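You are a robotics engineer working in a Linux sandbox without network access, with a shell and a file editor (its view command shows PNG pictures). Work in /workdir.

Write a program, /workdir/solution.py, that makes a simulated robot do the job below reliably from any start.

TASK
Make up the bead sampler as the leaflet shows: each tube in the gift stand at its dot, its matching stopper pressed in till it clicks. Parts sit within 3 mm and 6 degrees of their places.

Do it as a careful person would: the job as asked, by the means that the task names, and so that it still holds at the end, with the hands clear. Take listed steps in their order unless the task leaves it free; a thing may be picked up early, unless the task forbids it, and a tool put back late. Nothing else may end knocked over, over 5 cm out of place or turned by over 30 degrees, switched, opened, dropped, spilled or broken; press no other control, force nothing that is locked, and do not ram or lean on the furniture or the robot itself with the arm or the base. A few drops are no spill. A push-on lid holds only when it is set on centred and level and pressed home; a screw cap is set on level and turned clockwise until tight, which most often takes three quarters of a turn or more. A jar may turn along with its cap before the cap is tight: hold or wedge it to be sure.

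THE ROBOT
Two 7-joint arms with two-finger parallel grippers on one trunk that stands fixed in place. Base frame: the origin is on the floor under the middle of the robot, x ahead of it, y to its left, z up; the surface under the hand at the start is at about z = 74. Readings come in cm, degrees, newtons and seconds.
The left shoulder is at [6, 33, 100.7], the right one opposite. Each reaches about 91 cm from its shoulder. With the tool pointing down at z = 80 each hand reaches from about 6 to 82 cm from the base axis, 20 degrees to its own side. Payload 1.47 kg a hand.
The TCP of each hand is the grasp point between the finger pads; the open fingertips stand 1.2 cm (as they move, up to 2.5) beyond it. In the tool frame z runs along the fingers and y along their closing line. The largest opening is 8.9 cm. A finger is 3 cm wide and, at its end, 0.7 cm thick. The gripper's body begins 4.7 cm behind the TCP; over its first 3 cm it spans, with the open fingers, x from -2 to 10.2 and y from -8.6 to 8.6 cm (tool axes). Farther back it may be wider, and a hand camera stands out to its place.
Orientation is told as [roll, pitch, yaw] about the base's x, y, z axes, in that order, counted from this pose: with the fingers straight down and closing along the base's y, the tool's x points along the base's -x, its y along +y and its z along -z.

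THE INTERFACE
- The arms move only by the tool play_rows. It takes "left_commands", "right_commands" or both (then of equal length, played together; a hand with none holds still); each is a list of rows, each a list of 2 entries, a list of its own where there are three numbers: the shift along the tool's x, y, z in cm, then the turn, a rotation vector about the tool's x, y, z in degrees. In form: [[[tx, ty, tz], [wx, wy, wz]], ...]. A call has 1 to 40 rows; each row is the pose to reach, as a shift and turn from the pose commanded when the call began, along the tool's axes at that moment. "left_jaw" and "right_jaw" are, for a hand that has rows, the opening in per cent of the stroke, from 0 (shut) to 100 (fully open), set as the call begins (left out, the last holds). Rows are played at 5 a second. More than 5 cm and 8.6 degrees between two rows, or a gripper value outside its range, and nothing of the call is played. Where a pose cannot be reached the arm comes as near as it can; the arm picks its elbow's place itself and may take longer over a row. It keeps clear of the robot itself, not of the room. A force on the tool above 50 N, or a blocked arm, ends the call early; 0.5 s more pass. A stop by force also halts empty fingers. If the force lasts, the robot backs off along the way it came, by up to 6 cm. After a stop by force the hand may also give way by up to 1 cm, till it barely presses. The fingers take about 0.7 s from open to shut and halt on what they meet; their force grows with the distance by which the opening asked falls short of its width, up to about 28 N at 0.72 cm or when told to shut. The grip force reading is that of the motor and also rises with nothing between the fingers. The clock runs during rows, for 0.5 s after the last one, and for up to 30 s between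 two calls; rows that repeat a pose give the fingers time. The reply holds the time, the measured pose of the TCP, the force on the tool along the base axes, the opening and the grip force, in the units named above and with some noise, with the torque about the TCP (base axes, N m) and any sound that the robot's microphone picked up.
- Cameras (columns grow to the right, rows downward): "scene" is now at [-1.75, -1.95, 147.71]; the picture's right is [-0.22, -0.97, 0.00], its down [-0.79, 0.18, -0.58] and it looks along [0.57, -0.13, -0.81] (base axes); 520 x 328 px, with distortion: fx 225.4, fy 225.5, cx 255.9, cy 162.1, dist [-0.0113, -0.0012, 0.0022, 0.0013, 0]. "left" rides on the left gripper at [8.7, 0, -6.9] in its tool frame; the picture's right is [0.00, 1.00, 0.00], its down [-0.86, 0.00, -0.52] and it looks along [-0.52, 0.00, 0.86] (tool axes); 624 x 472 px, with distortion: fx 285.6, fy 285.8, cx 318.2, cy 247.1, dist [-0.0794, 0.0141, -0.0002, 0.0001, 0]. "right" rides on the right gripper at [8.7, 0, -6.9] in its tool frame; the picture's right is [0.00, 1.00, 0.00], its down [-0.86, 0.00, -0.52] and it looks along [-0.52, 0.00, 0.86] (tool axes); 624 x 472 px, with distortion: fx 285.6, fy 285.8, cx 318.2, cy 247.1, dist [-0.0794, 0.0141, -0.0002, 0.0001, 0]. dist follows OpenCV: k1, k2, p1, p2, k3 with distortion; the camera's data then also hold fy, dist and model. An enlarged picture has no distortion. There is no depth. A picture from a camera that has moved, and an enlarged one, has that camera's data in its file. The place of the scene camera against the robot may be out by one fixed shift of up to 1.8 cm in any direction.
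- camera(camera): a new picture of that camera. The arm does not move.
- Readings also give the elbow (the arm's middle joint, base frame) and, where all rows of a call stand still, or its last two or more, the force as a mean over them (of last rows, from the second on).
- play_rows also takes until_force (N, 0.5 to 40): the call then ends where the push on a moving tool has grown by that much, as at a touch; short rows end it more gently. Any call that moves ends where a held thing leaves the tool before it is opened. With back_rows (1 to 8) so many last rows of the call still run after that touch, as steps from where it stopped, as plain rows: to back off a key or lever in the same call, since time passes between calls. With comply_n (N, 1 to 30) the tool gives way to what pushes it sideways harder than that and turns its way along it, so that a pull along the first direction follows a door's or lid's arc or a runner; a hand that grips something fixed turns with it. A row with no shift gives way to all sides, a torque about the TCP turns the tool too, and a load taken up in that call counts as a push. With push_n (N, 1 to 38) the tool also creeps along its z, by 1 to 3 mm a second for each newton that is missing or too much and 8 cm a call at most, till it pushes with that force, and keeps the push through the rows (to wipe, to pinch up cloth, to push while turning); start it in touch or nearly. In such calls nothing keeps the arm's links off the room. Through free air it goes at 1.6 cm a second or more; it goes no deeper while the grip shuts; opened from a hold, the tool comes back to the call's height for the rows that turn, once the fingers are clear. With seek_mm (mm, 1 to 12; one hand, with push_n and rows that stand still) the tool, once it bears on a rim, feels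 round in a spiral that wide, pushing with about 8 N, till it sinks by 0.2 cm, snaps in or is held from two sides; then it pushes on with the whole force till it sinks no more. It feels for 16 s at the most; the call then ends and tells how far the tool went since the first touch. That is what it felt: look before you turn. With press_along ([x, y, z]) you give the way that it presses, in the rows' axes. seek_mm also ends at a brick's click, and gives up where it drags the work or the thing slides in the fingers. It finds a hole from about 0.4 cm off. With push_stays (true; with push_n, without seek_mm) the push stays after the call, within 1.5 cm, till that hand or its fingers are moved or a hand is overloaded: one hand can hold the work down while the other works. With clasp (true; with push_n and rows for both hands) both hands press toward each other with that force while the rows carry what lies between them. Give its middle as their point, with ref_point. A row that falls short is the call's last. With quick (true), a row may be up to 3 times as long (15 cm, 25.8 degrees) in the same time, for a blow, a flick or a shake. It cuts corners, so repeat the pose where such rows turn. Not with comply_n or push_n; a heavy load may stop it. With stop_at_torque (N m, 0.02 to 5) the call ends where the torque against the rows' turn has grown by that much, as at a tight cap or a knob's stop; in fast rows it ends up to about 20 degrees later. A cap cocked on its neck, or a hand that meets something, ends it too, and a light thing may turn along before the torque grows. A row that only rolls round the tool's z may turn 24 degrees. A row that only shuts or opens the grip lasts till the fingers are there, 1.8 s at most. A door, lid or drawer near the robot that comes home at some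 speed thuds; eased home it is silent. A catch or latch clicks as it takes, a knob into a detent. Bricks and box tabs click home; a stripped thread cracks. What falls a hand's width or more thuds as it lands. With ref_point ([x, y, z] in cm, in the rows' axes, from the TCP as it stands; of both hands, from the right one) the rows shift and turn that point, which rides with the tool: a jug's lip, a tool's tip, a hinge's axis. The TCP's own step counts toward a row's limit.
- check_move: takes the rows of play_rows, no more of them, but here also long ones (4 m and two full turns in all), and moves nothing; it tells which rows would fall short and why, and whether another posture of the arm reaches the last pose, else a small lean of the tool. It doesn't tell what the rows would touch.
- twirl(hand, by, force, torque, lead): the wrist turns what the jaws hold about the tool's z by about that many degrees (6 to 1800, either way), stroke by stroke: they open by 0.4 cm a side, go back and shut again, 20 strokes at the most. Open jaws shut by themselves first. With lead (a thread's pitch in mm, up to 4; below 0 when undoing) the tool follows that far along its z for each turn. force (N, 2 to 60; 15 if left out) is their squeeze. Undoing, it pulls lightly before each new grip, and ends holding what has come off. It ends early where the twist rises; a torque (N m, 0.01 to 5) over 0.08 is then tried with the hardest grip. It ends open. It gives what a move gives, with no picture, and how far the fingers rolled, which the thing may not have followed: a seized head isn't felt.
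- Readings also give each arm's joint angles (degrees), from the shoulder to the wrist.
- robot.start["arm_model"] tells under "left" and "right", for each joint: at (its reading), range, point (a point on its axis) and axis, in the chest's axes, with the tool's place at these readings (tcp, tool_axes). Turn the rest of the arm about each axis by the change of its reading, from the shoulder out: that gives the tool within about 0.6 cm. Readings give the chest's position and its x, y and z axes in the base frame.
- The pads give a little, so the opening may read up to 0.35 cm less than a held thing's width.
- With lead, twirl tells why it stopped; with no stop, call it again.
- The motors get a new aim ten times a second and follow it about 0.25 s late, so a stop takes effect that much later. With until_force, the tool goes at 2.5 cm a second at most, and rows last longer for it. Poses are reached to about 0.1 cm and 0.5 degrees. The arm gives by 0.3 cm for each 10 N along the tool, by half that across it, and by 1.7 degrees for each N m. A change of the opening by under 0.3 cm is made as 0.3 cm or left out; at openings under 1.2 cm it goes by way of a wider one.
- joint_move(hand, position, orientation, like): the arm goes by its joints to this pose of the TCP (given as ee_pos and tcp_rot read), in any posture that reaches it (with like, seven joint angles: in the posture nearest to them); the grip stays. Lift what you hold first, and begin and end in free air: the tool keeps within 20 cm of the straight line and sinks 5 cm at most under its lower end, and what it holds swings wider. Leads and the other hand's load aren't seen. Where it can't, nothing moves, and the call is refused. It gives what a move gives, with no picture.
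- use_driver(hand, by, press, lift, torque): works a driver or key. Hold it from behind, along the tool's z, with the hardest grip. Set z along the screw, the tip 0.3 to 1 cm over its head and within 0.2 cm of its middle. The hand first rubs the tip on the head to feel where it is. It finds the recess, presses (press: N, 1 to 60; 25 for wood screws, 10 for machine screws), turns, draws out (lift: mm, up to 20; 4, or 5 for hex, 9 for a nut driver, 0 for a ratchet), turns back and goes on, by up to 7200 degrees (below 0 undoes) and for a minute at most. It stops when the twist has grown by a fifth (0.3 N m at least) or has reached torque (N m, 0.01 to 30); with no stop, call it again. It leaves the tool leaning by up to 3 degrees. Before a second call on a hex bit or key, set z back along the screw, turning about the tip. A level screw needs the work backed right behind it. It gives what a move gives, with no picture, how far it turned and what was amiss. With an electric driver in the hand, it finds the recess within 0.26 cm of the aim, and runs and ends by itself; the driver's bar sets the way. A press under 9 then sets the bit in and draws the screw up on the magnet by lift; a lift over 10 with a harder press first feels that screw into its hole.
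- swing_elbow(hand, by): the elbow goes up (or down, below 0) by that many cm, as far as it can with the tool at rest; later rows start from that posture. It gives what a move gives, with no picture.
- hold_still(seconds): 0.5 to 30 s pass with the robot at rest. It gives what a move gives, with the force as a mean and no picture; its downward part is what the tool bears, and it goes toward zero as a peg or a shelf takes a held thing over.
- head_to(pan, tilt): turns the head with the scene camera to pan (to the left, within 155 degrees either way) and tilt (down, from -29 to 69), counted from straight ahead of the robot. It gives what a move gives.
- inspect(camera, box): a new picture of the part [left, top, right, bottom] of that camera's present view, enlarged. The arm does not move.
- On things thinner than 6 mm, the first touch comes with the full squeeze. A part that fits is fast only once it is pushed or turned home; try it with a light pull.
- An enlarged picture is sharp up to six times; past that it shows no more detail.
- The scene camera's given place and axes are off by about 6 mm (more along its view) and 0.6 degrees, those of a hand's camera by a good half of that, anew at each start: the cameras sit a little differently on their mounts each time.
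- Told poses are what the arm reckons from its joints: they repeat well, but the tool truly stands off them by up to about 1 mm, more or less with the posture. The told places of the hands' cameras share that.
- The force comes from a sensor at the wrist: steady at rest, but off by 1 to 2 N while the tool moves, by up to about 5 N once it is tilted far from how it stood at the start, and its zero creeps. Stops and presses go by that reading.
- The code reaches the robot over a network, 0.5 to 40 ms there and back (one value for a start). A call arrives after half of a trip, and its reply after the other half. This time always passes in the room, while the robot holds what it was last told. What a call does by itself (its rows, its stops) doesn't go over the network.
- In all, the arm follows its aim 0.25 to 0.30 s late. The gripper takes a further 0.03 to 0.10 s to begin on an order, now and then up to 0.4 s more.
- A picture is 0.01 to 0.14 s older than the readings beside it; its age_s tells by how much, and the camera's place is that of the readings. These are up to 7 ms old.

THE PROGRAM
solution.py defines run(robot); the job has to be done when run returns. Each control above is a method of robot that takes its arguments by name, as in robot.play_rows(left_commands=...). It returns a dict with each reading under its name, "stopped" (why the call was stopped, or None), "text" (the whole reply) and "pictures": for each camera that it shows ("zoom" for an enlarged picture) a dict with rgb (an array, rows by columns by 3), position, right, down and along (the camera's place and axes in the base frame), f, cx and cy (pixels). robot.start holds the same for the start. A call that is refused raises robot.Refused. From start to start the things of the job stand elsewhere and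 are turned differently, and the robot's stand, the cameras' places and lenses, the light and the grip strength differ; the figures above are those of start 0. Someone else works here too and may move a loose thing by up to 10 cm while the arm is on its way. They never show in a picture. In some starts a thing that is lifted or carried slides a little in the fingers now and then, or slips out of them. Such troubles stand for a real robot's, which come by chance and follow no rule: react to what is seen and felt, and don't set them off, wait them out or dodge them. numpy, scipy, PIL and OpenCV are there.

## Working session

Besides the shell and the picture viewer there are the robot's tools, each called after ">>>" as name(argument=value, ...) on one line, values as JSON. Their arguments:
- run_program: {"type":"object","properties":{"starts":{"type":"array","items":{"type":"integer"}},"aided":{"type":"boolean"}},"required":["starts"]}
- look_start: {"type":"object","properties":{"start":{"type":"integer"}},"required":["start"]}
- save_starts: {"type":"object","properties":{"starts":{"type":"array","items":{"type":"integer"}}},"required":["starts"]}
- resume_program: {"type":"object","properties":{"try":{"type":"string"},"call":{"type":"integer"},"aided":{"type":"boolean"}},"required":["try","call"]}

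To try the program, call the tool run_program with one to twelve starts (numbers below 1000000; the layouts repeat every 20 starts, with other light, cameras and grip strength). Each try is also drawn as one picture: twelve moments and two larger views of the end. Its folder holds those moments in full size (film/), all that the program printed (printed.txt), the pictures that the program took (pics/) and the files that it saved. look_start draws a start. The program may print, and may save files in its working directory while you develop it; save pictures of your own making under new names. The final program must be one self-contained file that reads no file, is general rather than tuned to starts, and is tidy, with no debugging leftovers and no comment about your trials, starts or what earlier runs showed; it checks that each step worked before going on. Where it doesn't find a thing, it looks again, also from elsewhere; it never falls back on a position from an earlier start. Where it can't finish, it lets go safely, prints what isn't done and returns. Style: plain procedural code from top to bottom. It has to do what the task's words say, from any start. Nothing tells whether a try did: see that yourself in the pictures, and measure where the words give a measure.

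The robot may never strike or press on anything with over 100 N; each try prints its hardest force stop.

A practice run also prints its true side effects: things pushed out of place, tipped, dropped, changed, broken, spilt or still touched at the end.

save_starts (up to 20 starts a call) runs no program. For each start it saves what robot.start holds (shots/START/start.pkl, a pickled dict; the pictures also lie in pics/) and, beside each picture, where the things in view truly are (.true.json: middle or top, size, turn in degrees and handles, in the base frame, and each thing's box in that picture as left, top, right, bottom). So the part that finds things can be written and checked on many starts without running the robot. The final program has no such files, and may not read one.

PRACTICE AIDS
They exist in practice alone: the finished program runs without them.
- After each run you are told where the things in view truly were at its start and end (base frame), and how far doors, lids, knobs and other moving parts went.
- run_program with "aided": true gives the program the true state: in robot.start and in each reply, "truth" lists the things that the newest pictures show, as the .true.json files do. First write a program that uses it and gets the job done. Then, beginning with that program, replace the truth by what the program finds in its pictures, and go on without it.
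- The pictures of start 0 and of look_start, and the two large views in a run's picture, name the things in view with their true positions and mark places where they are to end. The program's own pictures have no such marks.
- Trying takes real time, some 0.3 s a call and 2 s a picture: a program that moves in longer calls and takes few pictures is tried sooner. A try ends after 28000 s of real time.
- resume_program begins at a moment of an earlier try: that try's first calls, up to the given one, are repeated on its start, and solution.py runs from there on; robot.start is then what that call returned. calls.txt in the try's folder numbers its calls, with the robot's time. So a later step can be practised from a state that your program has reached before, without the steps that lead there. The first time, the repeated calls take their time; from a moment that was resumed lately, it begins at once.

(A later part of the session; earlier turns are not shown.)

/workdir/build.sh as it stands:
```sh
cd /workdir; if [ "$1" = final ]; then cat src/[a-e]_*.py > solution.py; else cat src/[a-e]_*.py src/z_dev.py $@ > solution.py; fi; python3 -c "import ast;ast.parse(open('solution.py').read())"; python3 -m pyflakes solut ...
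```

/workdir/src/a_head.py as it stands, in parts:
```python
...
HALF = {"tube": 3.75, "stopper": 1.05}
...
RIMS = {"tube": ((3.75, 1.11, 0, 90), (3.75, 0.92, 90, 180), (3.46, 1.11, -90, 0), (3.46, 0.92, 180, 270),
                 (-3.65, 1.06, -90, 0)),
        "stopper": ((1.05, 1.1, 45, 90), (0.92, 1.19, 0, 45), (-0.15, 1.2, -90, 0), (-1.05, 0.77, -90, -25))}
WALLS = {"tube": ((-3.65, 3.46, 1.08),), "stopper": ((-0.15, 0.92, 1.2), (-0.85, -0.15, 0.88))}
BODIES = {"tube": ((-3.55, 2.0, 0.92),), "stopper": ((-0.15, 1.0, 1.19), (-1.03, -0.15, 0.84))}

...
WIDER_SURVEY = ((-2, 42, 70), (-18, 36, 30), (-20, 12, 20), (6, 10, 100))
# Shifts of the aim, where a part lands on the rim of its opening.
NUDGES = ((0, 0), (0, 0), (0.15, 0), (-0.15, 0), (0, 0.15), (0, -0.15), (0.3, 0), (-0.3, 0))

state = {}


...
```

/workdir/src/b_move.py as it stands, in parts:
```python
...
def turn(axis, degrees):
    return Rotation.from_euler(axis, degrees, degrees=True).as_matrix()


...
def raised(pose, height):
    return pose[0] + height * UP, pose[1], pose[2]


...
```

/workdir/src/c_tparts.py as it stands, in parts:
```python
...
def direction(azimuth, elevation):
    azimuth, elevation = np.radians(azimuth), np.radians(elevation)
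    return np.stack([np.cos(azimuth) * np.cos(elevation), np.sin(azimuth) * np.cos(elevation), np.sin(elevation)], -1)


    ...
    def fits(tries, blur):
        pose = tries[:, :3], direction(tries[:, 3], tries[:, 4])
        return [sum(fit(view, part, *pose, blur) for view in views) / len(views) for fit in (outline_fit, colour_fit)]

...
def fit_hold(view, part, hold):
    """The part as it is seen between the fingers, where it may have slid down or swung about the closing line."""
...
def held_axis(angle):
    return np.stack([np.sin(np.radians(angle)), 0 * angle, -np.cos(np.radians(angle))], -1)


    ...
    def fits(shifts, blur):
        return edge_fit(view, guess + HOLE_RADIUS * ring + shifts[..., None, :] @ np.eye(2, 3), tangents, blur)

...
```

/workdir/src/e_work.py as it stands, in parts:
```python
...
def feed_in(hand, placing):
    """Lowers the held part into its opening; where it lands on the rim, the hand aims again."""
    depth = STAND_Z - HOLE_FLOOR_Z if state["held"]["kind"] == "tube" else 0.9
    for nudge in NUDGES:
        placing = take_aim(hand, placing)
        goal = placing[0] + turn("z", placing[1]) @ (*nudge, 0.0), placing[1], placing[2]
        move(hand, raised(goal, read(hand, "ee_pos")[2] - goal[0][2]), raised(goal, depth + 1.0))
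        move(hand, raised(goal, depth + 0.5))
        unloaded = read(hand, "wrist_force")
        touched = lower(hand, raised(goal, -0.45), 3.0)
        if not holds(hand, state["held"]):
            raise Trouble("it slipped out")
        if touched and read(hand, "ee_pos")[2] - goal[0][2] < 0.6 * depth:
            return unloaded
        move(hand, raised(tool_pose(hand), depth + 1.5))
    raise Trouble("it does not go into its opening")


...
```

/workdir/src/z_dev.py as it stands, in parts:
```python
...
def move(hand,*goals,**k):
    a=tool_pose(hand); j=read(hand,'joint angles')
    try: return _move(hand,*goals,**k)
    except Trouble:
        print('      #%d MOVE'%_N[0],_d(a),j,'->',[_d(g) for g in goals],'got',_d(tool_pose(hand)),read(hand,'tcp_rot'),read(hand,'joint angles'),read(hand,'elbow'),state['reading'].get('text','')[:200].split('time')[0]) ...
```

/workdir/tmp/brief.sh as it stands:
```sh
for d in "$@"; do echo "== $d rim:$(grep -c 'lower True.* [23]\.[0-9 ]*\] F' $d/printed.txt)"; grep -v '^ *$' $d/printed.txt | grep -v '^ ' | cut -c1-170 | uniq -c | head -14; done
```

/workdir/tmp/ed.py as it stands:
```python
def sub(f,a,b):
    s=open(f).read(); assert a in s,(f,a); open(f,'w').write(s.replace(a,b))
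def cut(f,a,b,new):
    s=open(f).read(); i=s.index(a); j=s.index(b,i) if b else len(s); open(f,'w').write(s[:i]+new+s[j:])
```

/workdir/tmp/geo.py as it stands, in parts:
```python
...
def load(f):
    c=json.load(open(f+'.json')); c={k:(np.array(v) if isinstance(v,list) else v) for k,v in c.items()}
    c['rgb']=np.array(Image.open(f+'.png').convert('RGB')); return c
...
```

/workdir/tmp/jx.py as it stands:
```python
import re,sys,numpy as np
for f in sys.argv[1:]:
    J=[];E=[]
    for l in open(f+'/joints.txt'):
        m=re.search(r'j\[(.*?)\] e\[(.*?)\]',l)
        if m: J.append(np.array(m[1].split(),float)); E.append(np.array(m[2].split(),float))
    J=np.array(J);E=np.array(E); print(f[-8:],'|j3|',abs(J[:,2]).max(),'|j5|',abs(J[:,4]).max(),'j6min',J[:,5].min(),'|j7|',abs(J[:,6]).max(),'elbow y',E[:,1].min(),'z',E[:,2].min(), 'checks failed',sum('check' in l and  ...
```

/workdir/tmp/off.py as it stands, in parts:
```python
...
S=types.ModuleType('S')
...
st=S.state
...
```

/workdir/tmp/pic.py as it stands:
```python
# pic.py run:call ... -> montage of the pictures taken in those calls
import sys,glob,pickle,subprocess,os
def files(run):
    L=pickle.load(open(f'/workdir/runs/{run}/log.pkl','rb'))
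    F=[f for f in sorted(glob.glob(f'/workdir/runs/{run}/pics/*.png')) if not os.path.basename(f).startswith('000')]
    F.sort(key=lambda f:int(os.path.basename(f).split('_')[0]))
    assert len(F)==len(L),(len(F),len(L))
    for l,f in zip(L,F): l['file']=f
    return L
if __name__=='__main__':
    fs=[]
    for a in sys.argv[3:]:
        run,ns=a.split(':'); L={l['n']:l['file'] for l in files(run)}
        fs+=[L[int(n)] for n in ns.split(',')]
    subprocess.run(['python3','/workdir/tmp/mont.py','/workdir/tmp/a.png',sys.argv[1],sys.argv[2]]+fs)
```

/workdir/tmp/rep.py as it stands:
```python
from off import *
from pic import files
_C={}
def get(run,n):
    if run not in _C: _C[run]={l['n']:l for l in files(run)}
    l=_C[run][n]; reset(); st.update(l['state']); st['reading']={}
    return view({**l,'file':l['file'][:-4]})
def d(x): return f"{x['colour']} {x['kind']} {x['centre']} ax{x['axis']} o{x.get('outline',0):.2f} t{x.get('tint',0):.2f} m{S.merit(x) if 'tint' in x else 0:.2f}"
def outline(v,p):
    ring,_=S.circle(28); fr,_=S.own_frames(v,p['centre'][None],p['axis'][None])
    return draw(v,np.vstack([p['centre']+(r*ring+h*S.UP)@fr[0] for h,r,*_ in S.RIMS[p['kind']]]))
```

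View /workdir/tmp/a.png

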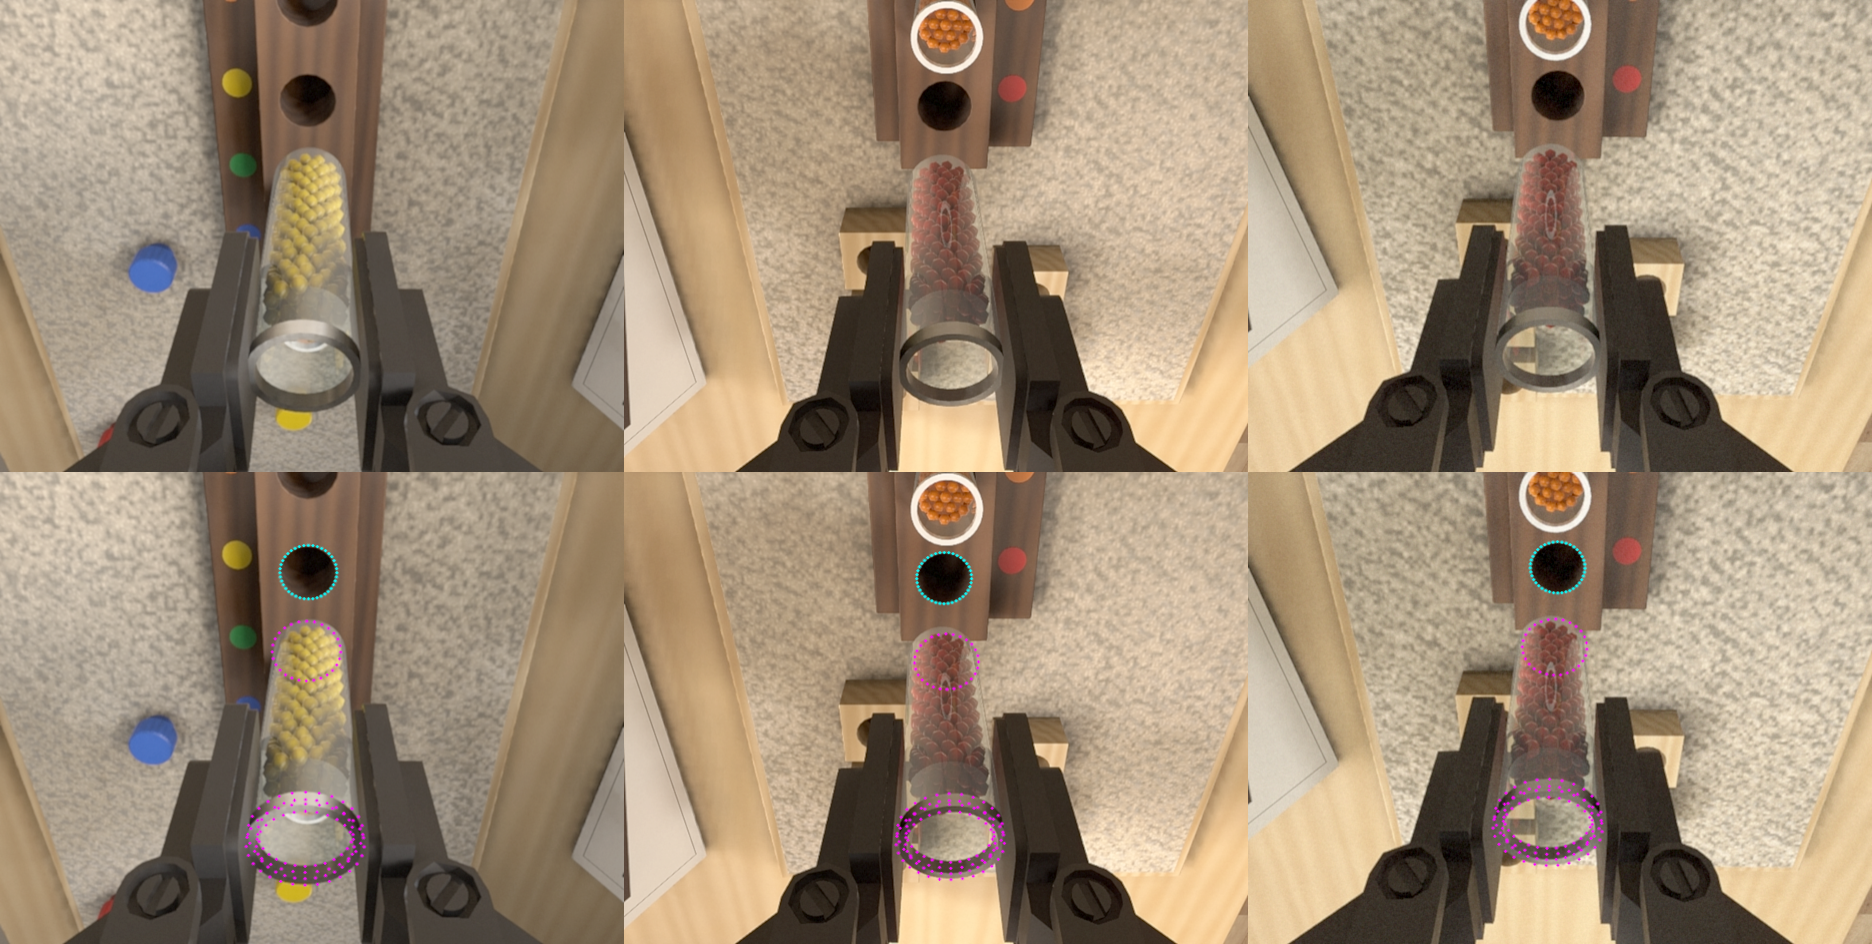

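```bash
cd /workdir/tmp && cat > t14.py <<'E'
from rep import *
import sys
# first in-hand fit at the aiming pose, against the hold known from the grasp
rows=[]
for run in sorted(os.path.basename(r) for r in glob.glob('/workdir/runs/020_*')):
    A=pickle.load(open(f'/workdir/runs/{run}/fits.pkl','rb')); prev=None
    for name,by,n,a,r in A:
        if name=='fit_hold' and by=='pick_up': prev=a[1]
        if name=='fit_hold' and by=='check_hold':
            v=get(run,n); r=S.fit_hold(v,a[0],prev); p,X=v['tool']
            foot=X.T@(r['centre']-S.HALF[r['kind']]*r['axis']-p); al=X.T@r['axis']
            f0=np.array([prev[0],0,prev[1]])-S.HALF[r['kind']]*S.held_axis(prev[2])
            across=np.cross(S.held_axis(prev[2]),(0,1,0))
            rows.append((r['kind'],(foot-f0)@across,-(foot-f0)@S.held_axis(prev[2]),np.degrees(np.arctan2(al[0],-al[2]))-prev[2],r['outline']))
for k in('tube','stopper'):
    a=np.array([r[1:] for r in rows if r[0]==k]); print(k,'across',a[:,0],'\n along',a[:,1],'\n ang',np.round(a[:,2],1),'\n',a.mean(0),a.std(0))
E
python3 t14.py
```

```text
tube across [-0.19  0.04 -0.04 -0.05 -0.11 -0.03  0.01  0.06 -0.08 -0.17 -0.05 -0.03 -0.03 -0.01 -0.   -0.08 -0.24  0.   -0.1  -0.02 -0.12 -0.04 -0.01 -0.02 -0.03 -0.13 -0.39 -0.24
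 -0.21 -0.13 -0.18  0.03 -0.2  -0.04 -0.08 -0.17 -0.22 -0.17] 
 along [ 0.22  0.05  0.07  0.04  0.    0.03  0.05 -0.02  0.06  0.02  0.06 -0.01 -0.03  0.02 -0.07 -0.02 -0.07 -0.08 -0.03 -0.    0.    0.05  0.02  0.08  0.01  0.04  0.19  0.09
  0.04  0.09  0.15  0.09  0.18  0.03  0.    0.02  0.12  0.06] 
 ang [ 0.3  0.2  0.2  0.3  0.9  0.2  0.3 -0.2  0.5  1.1  0.1  0.6  0.4 -0.1  0.5  0.9  1.9  0.6  0.8  0.1  0.7  0.2  0.3  0.1  0.3  1.   2.   1.4  1.5  0.7  0.6  0.   1.1
  0.2  0.5  1.3  1.1  1. ] 
 [-0.09  0.04  0.63  0.81] [0.1  0.07 0.52 0.03]
stopper across [ 0.01  0.02 -0.03 -0.02  0.06 -0.03 -0.04  0.04  0.05  0.02 -0.01  0.02 -0.03 -0.06 -0.05 -0.02 -0.07 -0.07 -0.    0.04 -0.04 -0.08  0.   -0.02 -0.07] 
 along [ 0.14 -0.05  0.04 -0.01 -0.05 -0.04  0.01 -0.06 -0.   -0.    0.05 -0.03 -0.02 -0.02  0.    0.02  0.08  0.17  0.    0.01  0.09 -0.02 -0.01 -0.02 -0.01] 
 ang [-1.1  0.2  0.2  1.2 -0.7 -0.6 -0.2 -0.2 -0.5 -0.2  0.3  0.7 -0.9  0.9 -0.2  0.3 -0.2 -1.4  0.1 -0.2 -0.1 -0.5 -0.6 -0.5 -0.4] 
 [-0.02  0.01 -0.19  0.81] [0.04 0.06 0.57 0.04]
```

```bash
cd /workdir/tmp && cat > t14.py <<'E'
from rep import *
import sys
C=[]
for run in sorted(os.path.basename(r) for r in glob.glob('/workdir/runs/020_*')):
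    A=pickle.load(open(f'/workdir/runs/{run}/fits.pkl','rb')); prev=None;k=0
    for name,by,n,a,r in A:
        if name=='fit_hold' and by=='pick_up': prev=a[1];k=0
        if name=='fit_hold' and by=='check_hold' and r['kind']=='tube' and k<2:
            k+=1; v=get(run,n); C.append((v,dict(st),a[0],prev))
base=S.RIMS['tube']
def test(tag):
    rows=[]
    for v,s,part,prev in C:
        st.update(s); r=S.fit_hold(v,part,prev); p,X=v['tool']
        al=X.T@r['axis']; c=X.T@(r['centre']-p); c0=np.array([prev[0],0,prev[1]]); a0=S.held_axis(prev[2])
        across=np.cross(a0,(0,1,0)); foot=c-3.75*al-(c0-3.75*a0); top=c+3.75*al-(c0+3.75*a0)
        rows.append((foot@across,top@across,-foot@a0,np.degrees(np.arctan2(al[0],-al[2]))-prev[2],r['outline']))
    a=np.array(rows); print(tag,'mean',a.mean(0),'sd',a.std(0),'worst',a[:,0].min().round(2),a[:,0].max().round(2))
test('base')
for foot in ((-3.75,1.06),(-3.65,1.06),(-3.55,1.0)):
  for bead in (None,(-3.55,0.92),(-3.5,0.85),(-3.45,0.8)):
    S.RIMS['tube']=base[:4]+((*foot,-90,0),)+(((*bead,-90,0),) if bead else ())
    S.BODIES['tube']=((bead[0] if bead else -3.55,2.0,bead[1] if bead else .92),)
    test((foot,bead))
E
python3 t14.py
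```

```text
base mean [-0.08 -0.01  0.05  0.55  0.81] sd [0.1  0.05 0.06 0.5  0.03] worst -0.39 0.06
((-3.75, 1.06), None) mean [-0.1  -0.01  0.05  0.71  0.81] sd [0.07 0.05 0.06 0.29 0.03] worst -0.28 0.01
((-3.75, 1.06), (-3.55, 0.92)) mean [-0.06 -0.01  0.04  0.44  0.79] sd [0.06 0.04 0.06 0.28 0.03] worst -0.19 0.03
((-3.75, 1.06), (-3.5, 0.85)) mean [-0.03  0.01  0.03  0.29  0.77] sd [0.07 0.03 0.04 0.49 0.03] worst -0.26 0.13
((-3.75, 1.06), (-3.45, 0.8)) mean [-0.02  0.02  0.03  0.24  0.75] sd [0.08 0.04 0.04 0.52 0.03] worst -0.16 0.21
((-3.65, 1.06), None) mean [-0.08 -0.01  0.05  0.55  0.81] sd [0.1  0.05 0.06 0.5  0.03] worst -0.39 0.06
((-3.65, 1.06), (-3.55, 0.92)) mean [-0.02  0.01  0.03  0.22  0.8 ] sd [0.06 0.04 0.05 0.3  0.03] worst -0.15 0.12
((-3.65, 1.06), (-3.5, 0.85)) mean [ 0.02  0.01  0.03 -0.02  0.78] sd [0.06 0.04 0.05 0.28 0.03] worst -0.12 0.16
((-3.65, 1.06), (-3.45, 0.8)) mean [ 0.02  0.02  0.02 -0.02  0.76] sd [0.07 0.04 0.05 0.52 0.03] worst -0.19 0.17
((-3.55, 1.0), None) mean [ 0.02  0.02  0.02 -0.    0.81] sd [0.12 0.04 0.05 0.73 0.03] worst -0.18 0.2
((-3.55, 1.0), (-3.55, 0.92)) mean [ 0.1   0.03  0.01 -0.52  0.81] sd [0.1  0.05 0.05 0.56 0.03] worst -0.17 0.29
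((-3.55, 1.0), (-3.5, 0.85)) mean [ 0.11  0.04  0.01 -0.54  0.79] sd [0.07 0.03 0.05 0.33 0.03] worst -0.06 0.24
((-3.55, 1.0), (-3.45, 0.8)) mean [ 0.14  0.03  0.01 -0.82  0.78] sd [0.06 0.04 0.05 0.28 0.03] worst 0.01 0.25
```

```bash
cd /workdir && PYTHONPATH=tmp python3 - <<'E'
from ed import *
sub('src/a_head.py','(-3.65, 1.06, -90, 0)),','(-3.65, 1.06, -90, 0), (-3.52, 0.89, -90, 0)),')
sub('src/a_head.py','((-3.55, 2.0, 0.92),)','((-3.52, 2.0, 0.9),)')
cut('src/a_head.py','# Shifts of the aim','\nstate = {}','''# Shifts of the aim (length, azimuth), where a part lands on the rim of its opening.
NUDGES = ([(0.0, 0), (0.08, 180)] + [(0.16, azimuth) for azimuth in (120, 240, 0, 180, 60, 300)]
          + [(0.3, azimuth) for azimuth in (150, 270, 30, 210, 90, 330)])
''')
sub('src/e_work.py','''    for nudge in NUDGES:
''','''    for length, azimuth in NUDGES:
''')
sub('src/e_work.py','''placing[0] + turn("z", placing[1]) @ (*nudge, 0.0), placing[1]''','''placing[0] + length * direction(azimuth, 0.0), placing[1]''')
sub('src/e_work.py','''        move(hand, raised(goal, depth + 0.5))
''','''        move(hand, raised(goal, depth + 0.4))
''')
E
cd tmp; python3 t12.py; cd ..; sh build.sh
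```

```text
('look_into', 'stopper') 35 min [0.6  0.71 0.76 0.93] med [0.8  0.82 0.82 0.98] wrong med [0.46 0.52 0.56] max [0.64 0.71 0.77] margin [0.13 0.08 0.02]
('look_into', 'tube') 35 min [0.41 0.43 0.43 0.26] med [0.78 0.81 0.81 0.6 ] wrong med [0.63 0.66 0.73] max [0.8  0.82 0.88] margin [-0.16 -0.16 -0.16]
('refit pick_up', 'stopper') 35 min [0.09 0.1  0.1  0.  ] med [0.81 0.8  0.8  0.98] wrong med [0.06 0.09 0.09] max [0.14 0.17 0.17] margin [0.04 0.04 0.04]
('refit pick_up', 'tube') 35 min [0.24 0.26 0.26 0.14] med [0.74 0.8  0.82 0.54] wrong med [0.05 0.05 0.06] max [0.11 0.11 0.14] margin [0.19 0.2  0.2 ]
('refit seat_part', 'stopper') 34 min [0.77 0.8  0.8  0.85] med [0.84 0.83 0.83 0.93] wrong med [0.07 0.1  0.11] max [0.23 0.28 0.28] margin [0.58 0.53 0.53]
('refit seat_part', 'tube') 35 min [0.67 0.74 0.74 0.37] med [0.86 0.89 0.92 0.7 ] wrong med [0.11 0.14 0.22] max [0.32 0.38 0.38] margin [0.42 0.36 0.36]
('refit see_opening', 'tube') 34 min [0.64 0.79 0.81 0.47] med [0.86 0.89 0.9  0.71] wrong med [0.09 0.12 0.13] max [0.21 0.3  0.3 ] margin [0.64 0.62 0.62]
```

>>> run_program(starts=[112,113,115,116,117,118])

```text
start 112: the program ran to its end; ended at 394 s after 273 calls; force stops 0; side effects: none; picture: runs/021_start112/film.png
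truly, at the start (base frame, cm): red bead tube middle [51.5, 16.5, 79.2], turned -90.0 degrees; orange bead tube middle [42.6, 24.9, 78.9], turned -111.0 degrees; yellow bead tube middle [33.2, 13.0, 78.9], turned -120.0 degrees; green bead tube middle [51.5, 11.0, 79.2], turned -90.0 degrees; blue bead tube middle [51.1, 26.1, 78.9], turned -87.0 degrees; red stopper middle [36.6, -35.3, 76.2], turned 123.0 degrees; orange stopper middle [51.0, -25.0, 76.2], turned -90.0 degrees; yellow stopper middle [47.0, -30.0, 76.2], turned -90.0 degrees; green stopper middle [54.1, -36.0, 76.2], turned -157.0 degrees; blue stopper middle [33.7, -27.8, 76.2], turned -54.0 degrees; walnut gift stand middle [47.5, -7.0, 77.0], turned -90.0 degrees; cream project board middle [45.0, -7.0, 75.8], turned -90.0 degrees; leaflet middle [74.6, -17.8, 87.3], turned -92.0 degrees
truly, at the end (base frame, cm): red bead tube middle [48.0, 1.3, 79.7], turned -91.0 degrees; orange bead tube middle [47.9, -2.9, 79.7], turned -107.0 degrees; yellow bead tube middle [47.9, -7.1, 79.7], turned -120.0 degrees; green bead tube middle [47.9, -11.2, 79.7], turned -90.0 degrees; blue bead tube middle [47.9, -15.5, 79.7], turned -87.0 degrees; red stopper middle [48.0, 1.3, 83.7], turned 122.0 degrees; orange stopper middle [47.9, -2.9, 83.7], turned -99.0 degrees; yellow stopper middle [47.9, -7.1, 83.7], turned -90.0 degrees; green stopper middle [47.9, -11.2, 83.7], turned -156.0 degrees; blue stopper middle [47.9, -15.5, 83.7], turned -40.0 degrees; walnut gift stand middle [47.5, -7.0, 77.0], turned -90.0 degrees; cream project board middle [45.0, -7.0, 75.8], turned -90.0 degrees

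start 113: the program ran to its end; ended at 952 s after 1094 calls; force stops 0; side effects: none; picture: runs/021_start113/film.png
truly, at the start (base frame, cm): red bead tube middle [64.6, 14.7, 78.9], turned -179.0 degrees; orange bead tube middle [53.7, 19.9, 78.9], turned 139.0 degrees; yellow bead tube middle [48.9, 10.5, 78.9], turned 115.0 degrees; green bead tube middle [57.9, 6.5, 78.9], turned 110.0 degrees; blue bead tube middle [64.2, 20.7, 78.9], turned -139.0 degrees; red stopper middle [44.4, -42.4, 76.2], turned 138.0 degrees; orange stopper middle [57.5, -26.9, 76.2], turned -176.0 degrees; yellow stopper middle [57.0, -35.0, 76.2], turned -90.0 degrees; green stopper middle [62.3, -41.5, 76.2], turned -102.0 degrees; blue stopper middle [45.6, -24.7, 76.2], turned 94.0 degrees; cream project board middle [55.0, -12.0, 75.8], turned -90.0 degrees; walnut gift stand middle [57.5, -12.0, 77.0], turned -90.0 degrees
truly, at the end (base frame, cm): red bead tube middle [57.9, -3.6, 79.7], turned -180.0 degrees; orange bead tube middle [57.9, -7.8, 79.7], turned 138.0 degrees; yellow bead tube middle [58.0, -12.0, 79.7], turned 115.0 degrees; green bead tube middle [57.9, -16.2, 79.7], turned 109.0 degrees; blue bead tube middle [57.9, -20.4, 79.7], turned -107.0 degrees; red stopper middle [57.9, -3.6, 83.7], turned 137.0 degrees; orange stopper middle [57.9, -7.8, 83.7], turned 170.0 degrees; yellow stopper middle [52.5, -32.3, 76.2], turned 14.0 degrees; green stopper middle [57.9, -16.2, 83.7], turned -101.0 degrees; blue stopper middle [57.9, -20.4, 83.7], turned 94.0 degrees

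start 115: the program ran to its end; ended at 689 s after 466 calls; force stops 0; side effects: none; picture: runs/021_start115/film.png
truly, at the start (base frame, cm): red bead tube middle [61.5, 11.5, 79.2], turned -90.0 degrees; orange bead tube middle [53.0, 14.2, 79.2], turned -90.0 degrees; yellow bead tube middle [47.5, 4.7, 78.9], turned 57.0 degrees; green bead tube middle [61.5, 6.0, 79.2], turned -90.0 degrees; blue bead tube middle [61.7, 20.7, 78.9], turned 29.0 degrees; red stopper middle [52.6, -47.4, 75.0], turned 155.0 degrees; orange stopper middle [58.5, -27.5, 76.2], turned -137.0 degrees; yellow stopper middle [58.0, -32.6, 76.2], turned 172.0 degrees; green stopper middle [61.1, -45.0, 76.2], turned 2.0 degrees; blue stopper middle [44.0, -29.3, 76.2], turned 175.0 degrees; walnut gift stand middle [57.5, -12.0, 77.0], turned -90.0 degrees; cream project board middle [55.0, -12.0, 75.8], turned -90.0 degrees
truly, at the end (base frame, cm): red bead tube middle [57.8, -3.6, 79.7], turned -90.0 degrees; orange bead tube middle [57.8, -7.8, 79.7], turned -91.0 degrees; yellow bead tube middle [57.8, -12.0, 79.7], turned -93.0 degrees; green bead tube middle [57.8, -16.1, 79.7], turned -91.0 degrees; blue bead tube middle [57.8, -20.4, 79.7], turned 59.0 degrees; red stopper middle [57.8, -3.6, 83.7], turned 154.0 degrees; orange stopper middle [57.8, -7.8, 83.7], turned -121.0 degrees; yellow stopper middle [57.8, -12.0, 83.7], turned 171.0 degrees; green stopper middle [57.8, -16.1, 83.7], turned 5.0 degrees; blue stopper middle [57.8, -20.4, 83.7], turned 174.0 degrees

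start 116: the program ran to its end; ended at 372 s after 260 calls; force stops 0; side effects: none; picture: runs/021_start116/film.png
truly, at the start (base frame, cm): red bead tube middle [56.5, 11.5, 79.2], turned -90.0 degrees; orange bead tube middle [49.7, 20.3, 78.9], turned 53.0 degrees; yellow bead tube middle [39.2, 10.7, 78.9], turned -157.0 degrees; green bead tube middle [56.5, 6.0, 79.2], turned -90.0 degrees; blue bead tube middle [55.2, 23.2, 77.7], turned -76.0 degrees; red stopper middle [45.9, -37.3, 76.2], turned 127.0 degrees; orange stopper middle [56.2, -27.9, 76.2], turned -130.0 degrees; yellow stopper middle [50.9, -33.4, 76.2], turned 51.0 degrees; green stopper middle [57.0, -40.0, 76.2], turned -90.0 degrees; blue stopper middle [42.2, -19.9, 76.2], turned 12.0 degrees; walnut gift stand middle [52.5, -12.0, 77.0], turned -90.0 degrees; cream project board middle [50.0, -12.0, 75.8], turned -90.0 degrees; leaflet middle [77.4, -6.9, 87.3], turned -90.0 degrees
truly, at the end (base frame, cm): red bead tube middle [52.9, -3.7, 79.7], turned -90.0 degrees; orange bead tube middle [52.9, -7.9, 79.7], turned 52.0 degrees; yellow bead tube middle [52.9, -12.1, 79.7], turned -157.0 degrees; green bead tube middle [53.0, -16.3, 79.7], turned -91.0 degrees; blue bead tube middle [53.0, -20.4, 79.7], turned -46.0 degrees; red stopper middle [52.9, -3.7, 83.7], turned 127.0 degrees; orange stopper middle [52.9, -7.9, 83.7], turned -130.0 degrees; yellow stopper middle [52.9, -12.1, 83.7], turned 51.0 degrees; green stopper middle [53.0, -16.3, 83.7], turned -90.0 degrees; blue stopper middle [53.0, -20.4, 83.7], turned 11.0 degrees; walnut gift stand middle [52.5, -12.0, 77.0], turned -90.0 degrees; cream project board middle [50.0, -12.0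, 75.8], turned -90.0 degrees

start 117: the program ran to its end; ended at 434 s after 285 calls; force stops 0; side effects: none; picture: runs/021_start117/film.png
truly, at the start (base frame, cm): red bead tube middle [71.5, 16.5, 79.2], turned -90.0 degrees; orange bead tube middle [62.4, 26.9, 78.9], turned 10.0 degrees; yellow bead tube middle [62.8, 9.8, 78.9], turned 39.0 degrees; green bead tube middle [71.5, 11.0, 79.2], turned -90.0 degrees; blue bead tube middle [71.1, 28.7, 77.7], turned 129.0 degrees; red stopper middle [57.8, -34.4, 76.2], turned 119.0 degrees; orange stopper middle [72.7, -25.3, 76.2], turned -109.0 degrees; yellow stopper middle [64.4, -30.9, 76.2], turned 64.0 degrees; green stopper middle [71.3, -37.1, 76.2], turned -5.0 degrees; blue stopper middle [57.7, -19.0, 76.2], turned -46.0 degrees; cream project board middle [65.0, -7.0, 75.8], turned -90.0 degrees; walnut gift stand middle [67.5, -7.0, 77.0], turned -90.0 degrees
truly, at the end (base frame, cm): red bead tube middle [68.0, 1.4, 79.7], turned -121.0 degrees; orange bead tube middle [67.9, -2.8, 79.7], turned 25.0 degrees; yellow bead tube middle [67.9, -7.0, 79.7], turned 69.0 degrees; green bead tube middle [67.9, -11.2, 79.7], turned -90.0 degrees; blue bead tube middle [67.9, -15.4, 79.7], turned 128.0 degrees; red stopper middle [68.0, 1.4, 83.7], turned 104.0 degrees; orange stopper middle [67.9, -2.8, 83.7], turned -64.0 degrees; yellow stopper middle [67.9, -7.0, 83.7], turned 63.0 degrees; green stopper middle [67.9, -11.2, 83.7], turned -6.0 degrees; blue stopper middle [67.9, -15.4, 83.7], turned -46.0 degrees

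start 118: the program ran to its end; ended at 377 s after 269 calls; force stops 0; side effects: none; picture: runs/021_start118/film.png
truly, at the start (base frame, cm): red bead tube middle [56.5, 26.5, 79.2], turned -90.0 degrees; orange bead tube middle [40.6, 26.9, 78.9], turned 97.0 degrees; yellow bead tube middle [42.2, 19.3, 78.9], turned 142.0 degrees; green bead tube middle [56.5, 21.0, 79.2], turned -90.0 degrees; blue bead tube middle [56.5, 32.0, 79.2], turned -90.0 degrees; red stopper middle [41.2, -26.5, 76.2], turned -149.0 degrees; orange stopper middle [48.5, -19.1, 76.2], turned -116.0 degrees; yellow stopper middle [54.5, -20.9, 76.2], turned -106.0 degrees; green stopper middle [57.9, -25.3, 76.2], turned -74.0 degrees; blue stopper middle [36.4, -13.1, 76.2], turned -133.0 degrees; walnut gift stand middle [52.5, 3.0, 77.0], turned -90.0 degrees; cream project board middle [50.0, 3.0, 75.8], turned -90.0 degrees
truly, at the end (base frame, cm): red bead tube middle [52.9, 11.3, 79.7], turned -90.0 degrees; orange bead tube middle [52.9, 7.1, 79.7], turned 97.0 degrees; yellow bead tube middle [52.9, 2.9, 79.7], turned 144.0 degrees; green bead tube middle [52.9, -1.3, 79.7], turned -90.0 degrees; blue bead tube middle [52.9, -5.5, 79.7], turned -90.0 degrees; red stopper middle [52.9, 11.3, 83.7], turned -150.0 degrees; orange stopper middle [52.9, 7.1, 83.7], turned -116.0 degrees; yellow stopper middle [52.9, 2.9, 83.7], turned -106.0 degrees; green stopper middle [52.9, -1.3, 83.7], turned -74.0 degrees; blue stopper middle [52.9, -5.5, 83.7], turned -134.0 degrees
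```

```bash
cd /workdir && sh tmp/brief.sh runs/021_*; python3 tmp/jx.py runs/021_*
```

```text
== runs/021_start112 rim:2
      1 The bead sampler is made up.
      1 cpu 34 mem 459
== runs/021_start113 rim:1
      1 The yellow stopper: the right hand stopped: stopped in row 9 (right hand): the held thing left the tool; the commanded pose is now the measured one.
      1 The yellow stopper: it is not between the fingers.
      1 The yellow stopper: the right hand stopped: stopped in row 8 (right hand): the held thing left the tool; the commanded pose is now the measured one.
      1 The yellow stopper: the right hand stopped: stopped in row 2 (right hand): the held thing left the tool; the commanded pose is now the measured one.
      1 Trouble: the right hand stopped: stopped in row 3 (right hand): the held thing left the tool; the commanded pose is now the measured one.
      1 The yellow stopper: the right hand stopped: stopped in row 9 (right hand): the held thing left the tool; the commanded pose is now the measured one.
      1 Not done: yellow stopper.
      1 cpu 175 mem 503
== runs/021_start115 rim:14
      1 The yellow tube: the right hand stopped: stopped in row 11 (right hand): the held thing left the tool; the commanded pose is now the measured one.
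      1 The yellow tube: the right hand stopped: stopped in row 4 (right hand): the held thing left the tool; the commanded pose is now the measured one.
      1 The yellow tube: it does not go into its opening.
      1 The bead sampler is made up.
      1 cpu 58 mem 458
== runs/021_start116 rim:0
      1 The bead sampler is made up.
      1 cpu 36 mem 459
== runs/021_start117 rim:0
      1 The orange stopper is not seen in its place.
      1 The bead sampler is made up.
      1 cpu 43 mem 457
== runs/021_start118 rim:1
      1 The bead sampler is made up.
      1 cpu 33 mem 459
start112 |j3| 142.0 |j5| 44.0 j6min 26.0 |j7| 141.0 elbow y -37.0 z 114.0 checks failed 0
start113 |j3| 48.0 |j5| 34.0 j6min 29.0 |j7| 152.0 elbow y -38.0 z 114.0 checks failed 475
start115 |j3| 103.0 |j5| 81.0 j6min 29.0 |j7| 145.0 elbow y -49.0 z 114.0 checks failed 3
start116 |j3| 142.0 |j5| 38.0 j6min 29.0 |j7| 146.0 elbow y -37.0 z 115.0 checks failed 0
start117 |j3| 35.0 |j5| 27.0 j6min 29.0 |j7| 143.0 elbow y -41.0 z 113.0 checks failed 0
start118 |j3| 62.0 |j5| 24.0 j6min 27.0 |j7| 143.0 elbow y -36.0 z 118.0 checks failed 0
```

```bash
cd /workdir && grep -v '^ *$' runs/021_start113/printed.txt | grep -E 'yellow stopper|stop |MOVE|Trouble|plan_to|fit_hold' | sed -n '20,70p' | sed -E 's/stopped in row/row/; s/; the commanded.*//' | cut -c1-180; grep 'check' runs/021_start113/joints.txt | grep -v 'every row' | cut -d' ' -f2- | cut -c1-260 | sort | uniq -c | sort -rn | head -3
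```

```text
  #159 261s fit_hold [-0.05  2.34 -0.1 ] -> [-0.13  2.43  0.12] y-0.00 o0.76 [0.2]
  #165 267s fit_hold [-0.13  2.43  0.12] -> [-0.15  2.41  0.58] y0.02 o0.76 [0.2]
  #182 285s plan_to_seat (right, ([ 57.62 -26.83  78.5 ], -75.00, 0.00), ([58.04 -7.74 85.9 ], -90.00, 0.00)) [1.8]
  #187 293s fit_hold [ 0.08  2.33 -0.  ] -> [0.14 2.3  0.14] y-0.07 o0.83 [0.2]
  #190 298s fit_hold [ 0.08  2.33 -0.  ] -> [0.08 2.29 0.28] y-0.01 o0.79 [0.2]
  #206 316s look_into yellow stopper [ 57.08 -34.94  76.27] ax[0. 0. 1.] o0.85 t0.97 m1.11 [0.4]
  #207 316s plan_to_seat (right, ([ 57.08 -34.94  78.52], -90.00, 0.00), ([ 58.04 -11.94  85.9 ], -90.00, 0.00)) [1.0]
  #209 320s refit pick_up yellow stopper [ 57.05 -34.91  76.27] ax[0. 0. 1.] o0.84 t0.97 m1.09 [0.1]
  #212 323s fit_hold [0.05 2.25 0.1 ] -> [0.08 2.25 0.45] y-0.09 o0.85 [0.2]
      #214 stop play_rows row 9 (right hand): the held thing left the tool
      #214 MOVE ([ 57.11 -34.97  78.5 ], -90.20, 0.10) [ -9.8  23.4   7.7 119.2  -4.8  37.4 -88.6] -> ['([ 57.11 -34.97  91.  ], -90.20, 0.10)', '([ 58.04 -12.58  91.  ], -90.00, 0
The yellow stopper: the right hand stopped: row 9 (right hand): the held thing left the tool
  #226 346s search_views yellow stopper [ 57.47 -27.19  76.3 ] ax[0. 0. 1.] o0.93 t0.95 m1.23 [0.3]
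  #230 351s look_into yellow stopper [ 57.47 -27.18  76.3 ] ax[0. 0. 1.] o0.89 t0.97 m1.17 [0.4]
  #255 351s plan_to_seat None [3.6]
  #256 351s plan_to_turn (right, ([ 57.47 -27.18  78.55], -75.00, 0.00), ([ 49.88 -32.3   78.5 ], -90.00, 0.00)) [4.2]
  #258 361s refit pick_up yellow stopper [ 57.4  -27.16  76.31] ax[0. 0. 1.] o0.87 t0.96 m1.13 [0.1]
  #261 365s fit_hold [-0.    2.27 -0.1 ] -> [0.06 3.28 3.97] y0.20 o0.24 [0.2]
The yellow stopper: it is not between the fingers.
  #274 386s search_views yellow stopper [ 63.23 -27.9   76.33] ax[0. 0. 1.] o0.91 t0.93 m1.19 [0.3]
  #278 391s look_into yellow stopper [ 63.23 -27.95  76.29] ax[0. 0. 1.] o0.85 t0.97 m1.11 [0.4]
  #303 391s plan_to_seat None [2.8]
  #304 391s plan_to_turn (right, ([ 63.23 -27.95  78.54], -75.00, 0.00), ([ 52.5 -29.4  78.5], -90.00, 0.00)) [3.3]
  #306 399s refit pick_up yellow stopper [ 63.12 -27.92  76.3 ] ax[0. 0. 1.] o0.83 t0.96 m1.07 [0.1]
  #309 403s fit_hold [ 0.04  2.2  -0.2 ] -> [ 0.06  2.17 -0.13] y-0.00 o0.84 [0.2]
      #311 stop play_rows row 8 (right hand): the held thing left the tool
      #311 MOVE ([ 63.17 -27.94  78.52], -75.00, -0.20) [ -2.4  33.5   8.4 102.6  -7.   44.6 -95.3] -> ['([ 63.17 -27.94  91.  ], -75.00, -0.20)', '([ 52.5 -29.4  91. ], -90.00, 0.
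The yellow stopper: the right hand stopped: row 8 (right hand): the held thing left the tool
  #323 426s search_views yellow stopper [ 60.01 -28.34  76.34] ax[0. 0. 1.] o0.93 t0.92 m1.21 [0.3]
  #327 431s look_into yellow stopper [ 60.02 -28.36  76.28] ax[0. 0. 1.] o0.87 t0.97 m1.14 [0.4]
  #352 431s plan_to_seat None [3.0]
  #353 431s plan_to_turn (right, ([ 60.02 -28.36  78.53], -90.00, 0.00), ([ 49.88 -32.3   78.5 ], -90.00, 0.00)) [3.4]
  #355 440s refit pick_up yellow stopper [ 59.97 -28.36  76.28] ax[0. 0. 1.] o0.86 t0.97 m1.12 [0.1]
  #358 444s fit_hold [ 0.04  2.2  -0.2 ] -> [0.06 2.22 0.11] y-0.05 o0.85 [0.2]
  #361 448s fit_hold [ 0.04  2.2  -0.2 ] -> [0.01 2.22 0.07] y0.02 o0.80 [0.2]
  #369 458s look_into yellow stopper [ 50.05 -32.19  76.26] ax[ 0.   -0.01  1.  ] o0.87 t0.97 m1.13 [0.4]
  #394 458s plan_to_seat None [2.5]
  #395 458s plan_to_turn (right, ([ 50.05 -32.2   78.51], -75.00, 0.00), ([ 57.76 -32.28  78.5 ], -90.00, -0.32)) [3.3]
  #397 467s refit pick_up yellow stopper [ 50.   -32.18  76.26] ax[ 0.   -0.01  1.  ] o0.85 t0.97 m1.10 [0.1]
  #400 471s fit_hold [ 0.04  2.22 -0.42] -> [ 0.07  2.15 -0.14] y-0.09 o0.83 [0.2]
  #403 476s fit_hold [ 0.04  2.22 -0.42] -> [ 0.01  2.15 -0.34] y0.01 o0.81 [0.2]
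  #411 485s look_into yellow stopper [ 57.92 -32.24  76.26] ax[-0.  0.  1.] o0.86 t0.97 m1.11 [0.4]
  #436 485s plan_to_seat None [2.4]
  #437 485s plan_to_turn (right, ([ 57.92 -32.24  78.51], -75.00, 0.00), ([ 49.88 -32.31  78.5 ], -90.00, 0.15)) [2.9]
  #439 493s refit pick_up yellow stopper [ 57.85 -32.24  76.26] ax[-0.  0.  1.] o0.84 t0.97 m1.08 [0.1]
  #442 497s fit_hold [0.03 2.25 0.05] -> [0.06 2.18 0.17] y-0.07 o0.84 [0.2]
  #445 501s fit_hold [0.03 2.25 0.05] -> [ 0.02  2.24 -0.02] y0.00 o0.81 [0.2]
  #453 511s look_into yellow stopper [ 49.99 -32.22  76.34] ax[ 0.01 -0.    1.  ] o0.87 t0.97 m1.14 [0.4]
  #478 511s plan_to_seat None [2.1]
  #479 511s plan_to_turn (right, ([ 50.   -32.22  78.59], -75.00, 0.00), ([ 57.76 -32.28  78.5 ], -90.00, -0.10)) [2.7]
  #481 518s refit pick_up yellow stopper [ 49.94 -32.22  76.34] ax[ 0.01 -0.    1.  ] o0.85 t0.97 m1.11 [0.1]
     70 check right hand would fall short: row 8, 9 (row 8: joint 7 at its end (1 is at the shoulder); short by 0.8 cm and 46.0 degrees; another posture of the arm reaches the last pose)
     41 check right hand would fall short: row 8, 9 (row 8: joint 7 at its end (1 is at the shoulder); short by 0.8 cm and 47.0 degrees; another posture of the arm reaches the last pose)
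     39 check right hand would fall short: row 9, 10 (row 9: joint 7 at its end (1 is at the shoulder); short by 0.4 cm and 31.0 degrees; another posture of the arm reaches the last pose)
```

```bash
cd /workdir && grep -v '^ *$' runs/021_start115/printed.txt | grep -A62 -m1 'look_into yellow tube' | grep -v 'MOVE\| stop ' | sed -E 's/stopped in row/row/; s/; the commanded.*//; s/ [0-9]+s / /; s/\[[0-9.]+\]$//' | tr -s ' ' | cut -c1-150; grep check_work runs/021_start117/printed.txt | cut -c1-150
```

```text
 #81 look_into yellow tube [47.53 4.77 78.95] ax[0. 0. 1.] o0.83 t0.65 m1.54 
 #84 plan_to_seat (right, ([47.53 4.77 82.55], -90.00, 0.00), ([ 57.98 -12.07 83.35], -90.00, 0.00)) 
 #86 refit pick_up yellow tube [47.48 4.65 78.95] ax[0. 0. 1.] o0.74 t0.64 m1.31 
 #88 lower False [-0.07 -0.01 -0.07] F[ 0. 0.1 -0.1] 
 #89 fit_hold [ 0.01 3.53 -0.1 ] -> [ 0.09 3.55 -0.02] y0.03 o0.75 
The yellow tube: the right hand stopped: row 11 (right hand): the held thing left the tool
 #97 look_into None 
 #103 search_views yellow tube [ 65.6 -10.1 76.76] ax[-0.87 -0.49 -0.05] o0.57 t0.06 m0.26 
 #109 look_into yellow tube [ 65.7 -10.01 76.29] ax[0.87 0.49 0. ] o0.56 t0.51 m0.79 
 #109 plan_to_seat None 
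 #112 plan_to_turn (right, ([67.8 -8.84 77.9 ], -150.84, 0.00), ([ 47.12 -18.32 77.91], -90.00, -0.29)) 
 #114 refit pick_up yellow tube [ 65.68 -10.1 76.3 ] ax[0.87 0.49 0. ] o0.65 t0.57 m1.02 
 #116 lower False [-0.02 0.04 -0.04] F[ 0.2 -0.1 -0.2] 
 #117 fit_hold [-2.4 1.58 89.77] -> [-2.32 1.46 90.18] y-0.03 o0.83 
The yellow tube: the right hand stopped: row 4 (right hand): the held thing left the tool
 #125 look_into yellow tube [67.8 -8.4 76.36] ax[0.84 0.54 0.03] o0.63 t0.48 m0.91 
 #125 plan_to_seat None 
 #128 plan_to_turn (right, ([69.87 -7.06 78.53], -147.09, 15.00), ([ 49.07 -24.09 78.39], -75.00, 13.18)) 
 #130 refit pick_up yellow tube [67.83 -8.44 76.38] ax[0.84 0.54 0.01] o0.71 t0.50 m1.09 
 #132 lower False [ 0.04 0.02 -0.08] F[-0.1 0. -0.6] 
 #133 fit_hold [ -2.96 1.37 104.18] -> [ -2.95 1.4 104.78] y-0.04 o0.78 
 #136 fit_hold [ -2.96 1.37 104.18] -> [ -2.91 1.45 104.82] y-0.07 o0.75 
 #138 lower True [0.06 0.01 1. ] F[-0.1 -0.4 -0.4] 
 #144 look_into yellow tube [ 49.87 -26.65 76.32] ax[-0.26 0.97 -0. ] o0.64 t0.54 m0.97 
 #145 plan_to_seat (right, ([ 49.07 -23.7 78.3 ], -74.96, -35.00), ([ 56.99 -10.35 82.8 ], -240.00, 55.13)) 
 #147 refit pick_up yellow tube [ 49.83 -26.75 76.33] ax[-0.26 0.97 0.01] o0.68 t0.45 m0.98 
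 #149 lower False [ 0.02 -0.06 0.01] F[ 0.2 0.1 -0.2] 
 #150 fit_hold [-1.32 3.34 54.51] -> [-1. 3.79 45.83] y-0.00 o0.87 
 #154 fit_hold [-1.32 3.34 54.51] -> [-0.78 3.92 45.25] y0.01 o0.95 
 #154 see_opening None 
 #159 find_stand (array([ 57.52, -12.08, -0.09]), 'roygb') 
 #166 fit_hold [-0.78 3.92 45.25] -> [-0.68 4.07 41.46] y-0.04 o0.95 
 #166 see_opening [ 0.18 -0.06 0. ] 
 #169 lower True [ 0.12 -0. 3.18] F[0.2 0.3 0.1] 
 #172 fit_hold [-0.68 4.07 41.46] -> [-0.66 4.13 40.64] y-0.01 o0.95 
 #172 see_opening [ 0.2 -0.06 0. ] 
 #175 lower True [0. 0.05 3.18] F[-0.1 0.2 0. ] 
 #178 fit_hold [-0.66 4.13 40.64] -> [-0.6 4.2 38.63] y-0.03 o0.95 
 #178 see_opening [ 0.15 -0.03 0. ] 
 #181 lower True [ 0.01 -0.01 3.14] F[0.2 0.4 0.3] 
 #184 fit_hold [-0.6 4.2 38.63] -> [-0.58 4.24 38.35] y-0.04 o0.95 
 #184 see_opening [0.13 0.01 0. ] 
 #187 lower True [0. 0.07 3.13] F[-0.2 0.3 0.3] 
 #190 fit_hold [-0.58 4.24 38.35] -> [-0.52 4.05 37.56] y-0.03 o0.95 
 #190 see_opening [0.15 0.01 0. ] 
 #193 lower True [ 0.03 -0.01 3.29] F[ 0.3 -0.3 0.6] 
 #196 fit_hold [-0.52 4.05 37.56] -> [-0.52 4.07 37.66] y0.00 o0.95 
 #196 see_opening [ 0.15 -0.03 0. ] 
 #199 lower True [ 0. -0.06 3.31] F[ 0.4 -0.4 0.2] 
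 #202 fit_hold [-0.52 4.07 37.66] -> [-0.49 4.05 37.7 ] y-0.03 o0.95 
 #202 see_opening [ 0.14 -0.03 0. ] 
 #205 lower True [-0.01 0.04 3.35] F[0.5 0. 0. ] 
 #208 fit_hold [-0.49 4.05 37.7 ] -> [-0.43 4.12 36.16] y0.02 o0.95 
 #208 see_opening [ 0.16 -0.07 0. ] 
 #211 lower True [0.02 0. 3.3 ] F[0.4 0.2 0.6] 
 #214 fit_hold [-0.43 4.12 36.16] -> [-0.41 4.18 34.92] y0.01 o0.96 
 #214 see_opening [ 0.16 -0.04 0. ] 
 #217 lower True [ 0.02 -0.02 3.25] F[ 0.5 0.1 -0.1] 
 #220 fit_hold [-0.41 4.18 34.92] -> [-0.44 4.16 34.89] y-0.02 o0.96 
  #273 411s refit check_work red stopper [68.06  1.38 83.65] ax[0. 0. 1.] o0.88 t0.49 m0.81 [0.1]
  #273 411s refit check_work orange stopper [68.04 -2.97 83.61] ax[0. 0. 1.] o0.64 t0.38 m0.47 [0.1]
  #273 411s refit check_work yellow stopper [67.99 -6.99 83.68] ax[0. 0. 1.] o0.79 t0.39 m0.64 [0.1]
  #273 411s refit check_work green stopper [ 68.08 -11.2   83.58] ax[0. 0. 1.] o0.88 t0.91 m1.11 [0.1]
  #273 411s refit check_work blue stopper [ 68.   -15.47  83.62] ax[0. 0. 1.] o0.84 t0.95 m1.08 [0.1]
  #283 428s refit check_work red stopper [68.02  1.43 83.61] ax[0. 0. 1.] o0.90 t0.96 m1.17 [0.1]
  #283 428s refit check_work orange stopper [67.95 -2.9  83.74] ax[0. 0. 1.] o0.93 t0.81 m1.14 [0.1]
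  #283 428s refit check_work yellow stopper [67.92 -7.   83.66] ax[0. 0. 1.] o0.94 t0.94 m1.24 [0.1]
  #283 428s refit check_work green stopper [ 67.94 -11.18  83.65] ax[0. 0. 1.] o0.92 t0.97 m1.21 [0.1]
  #283 428s refit check_work blue stopper [ 67.83 -15.43  83.67] ax[0. 0. 1.] o0.91 t0.97 m1.21 [0.1]
```

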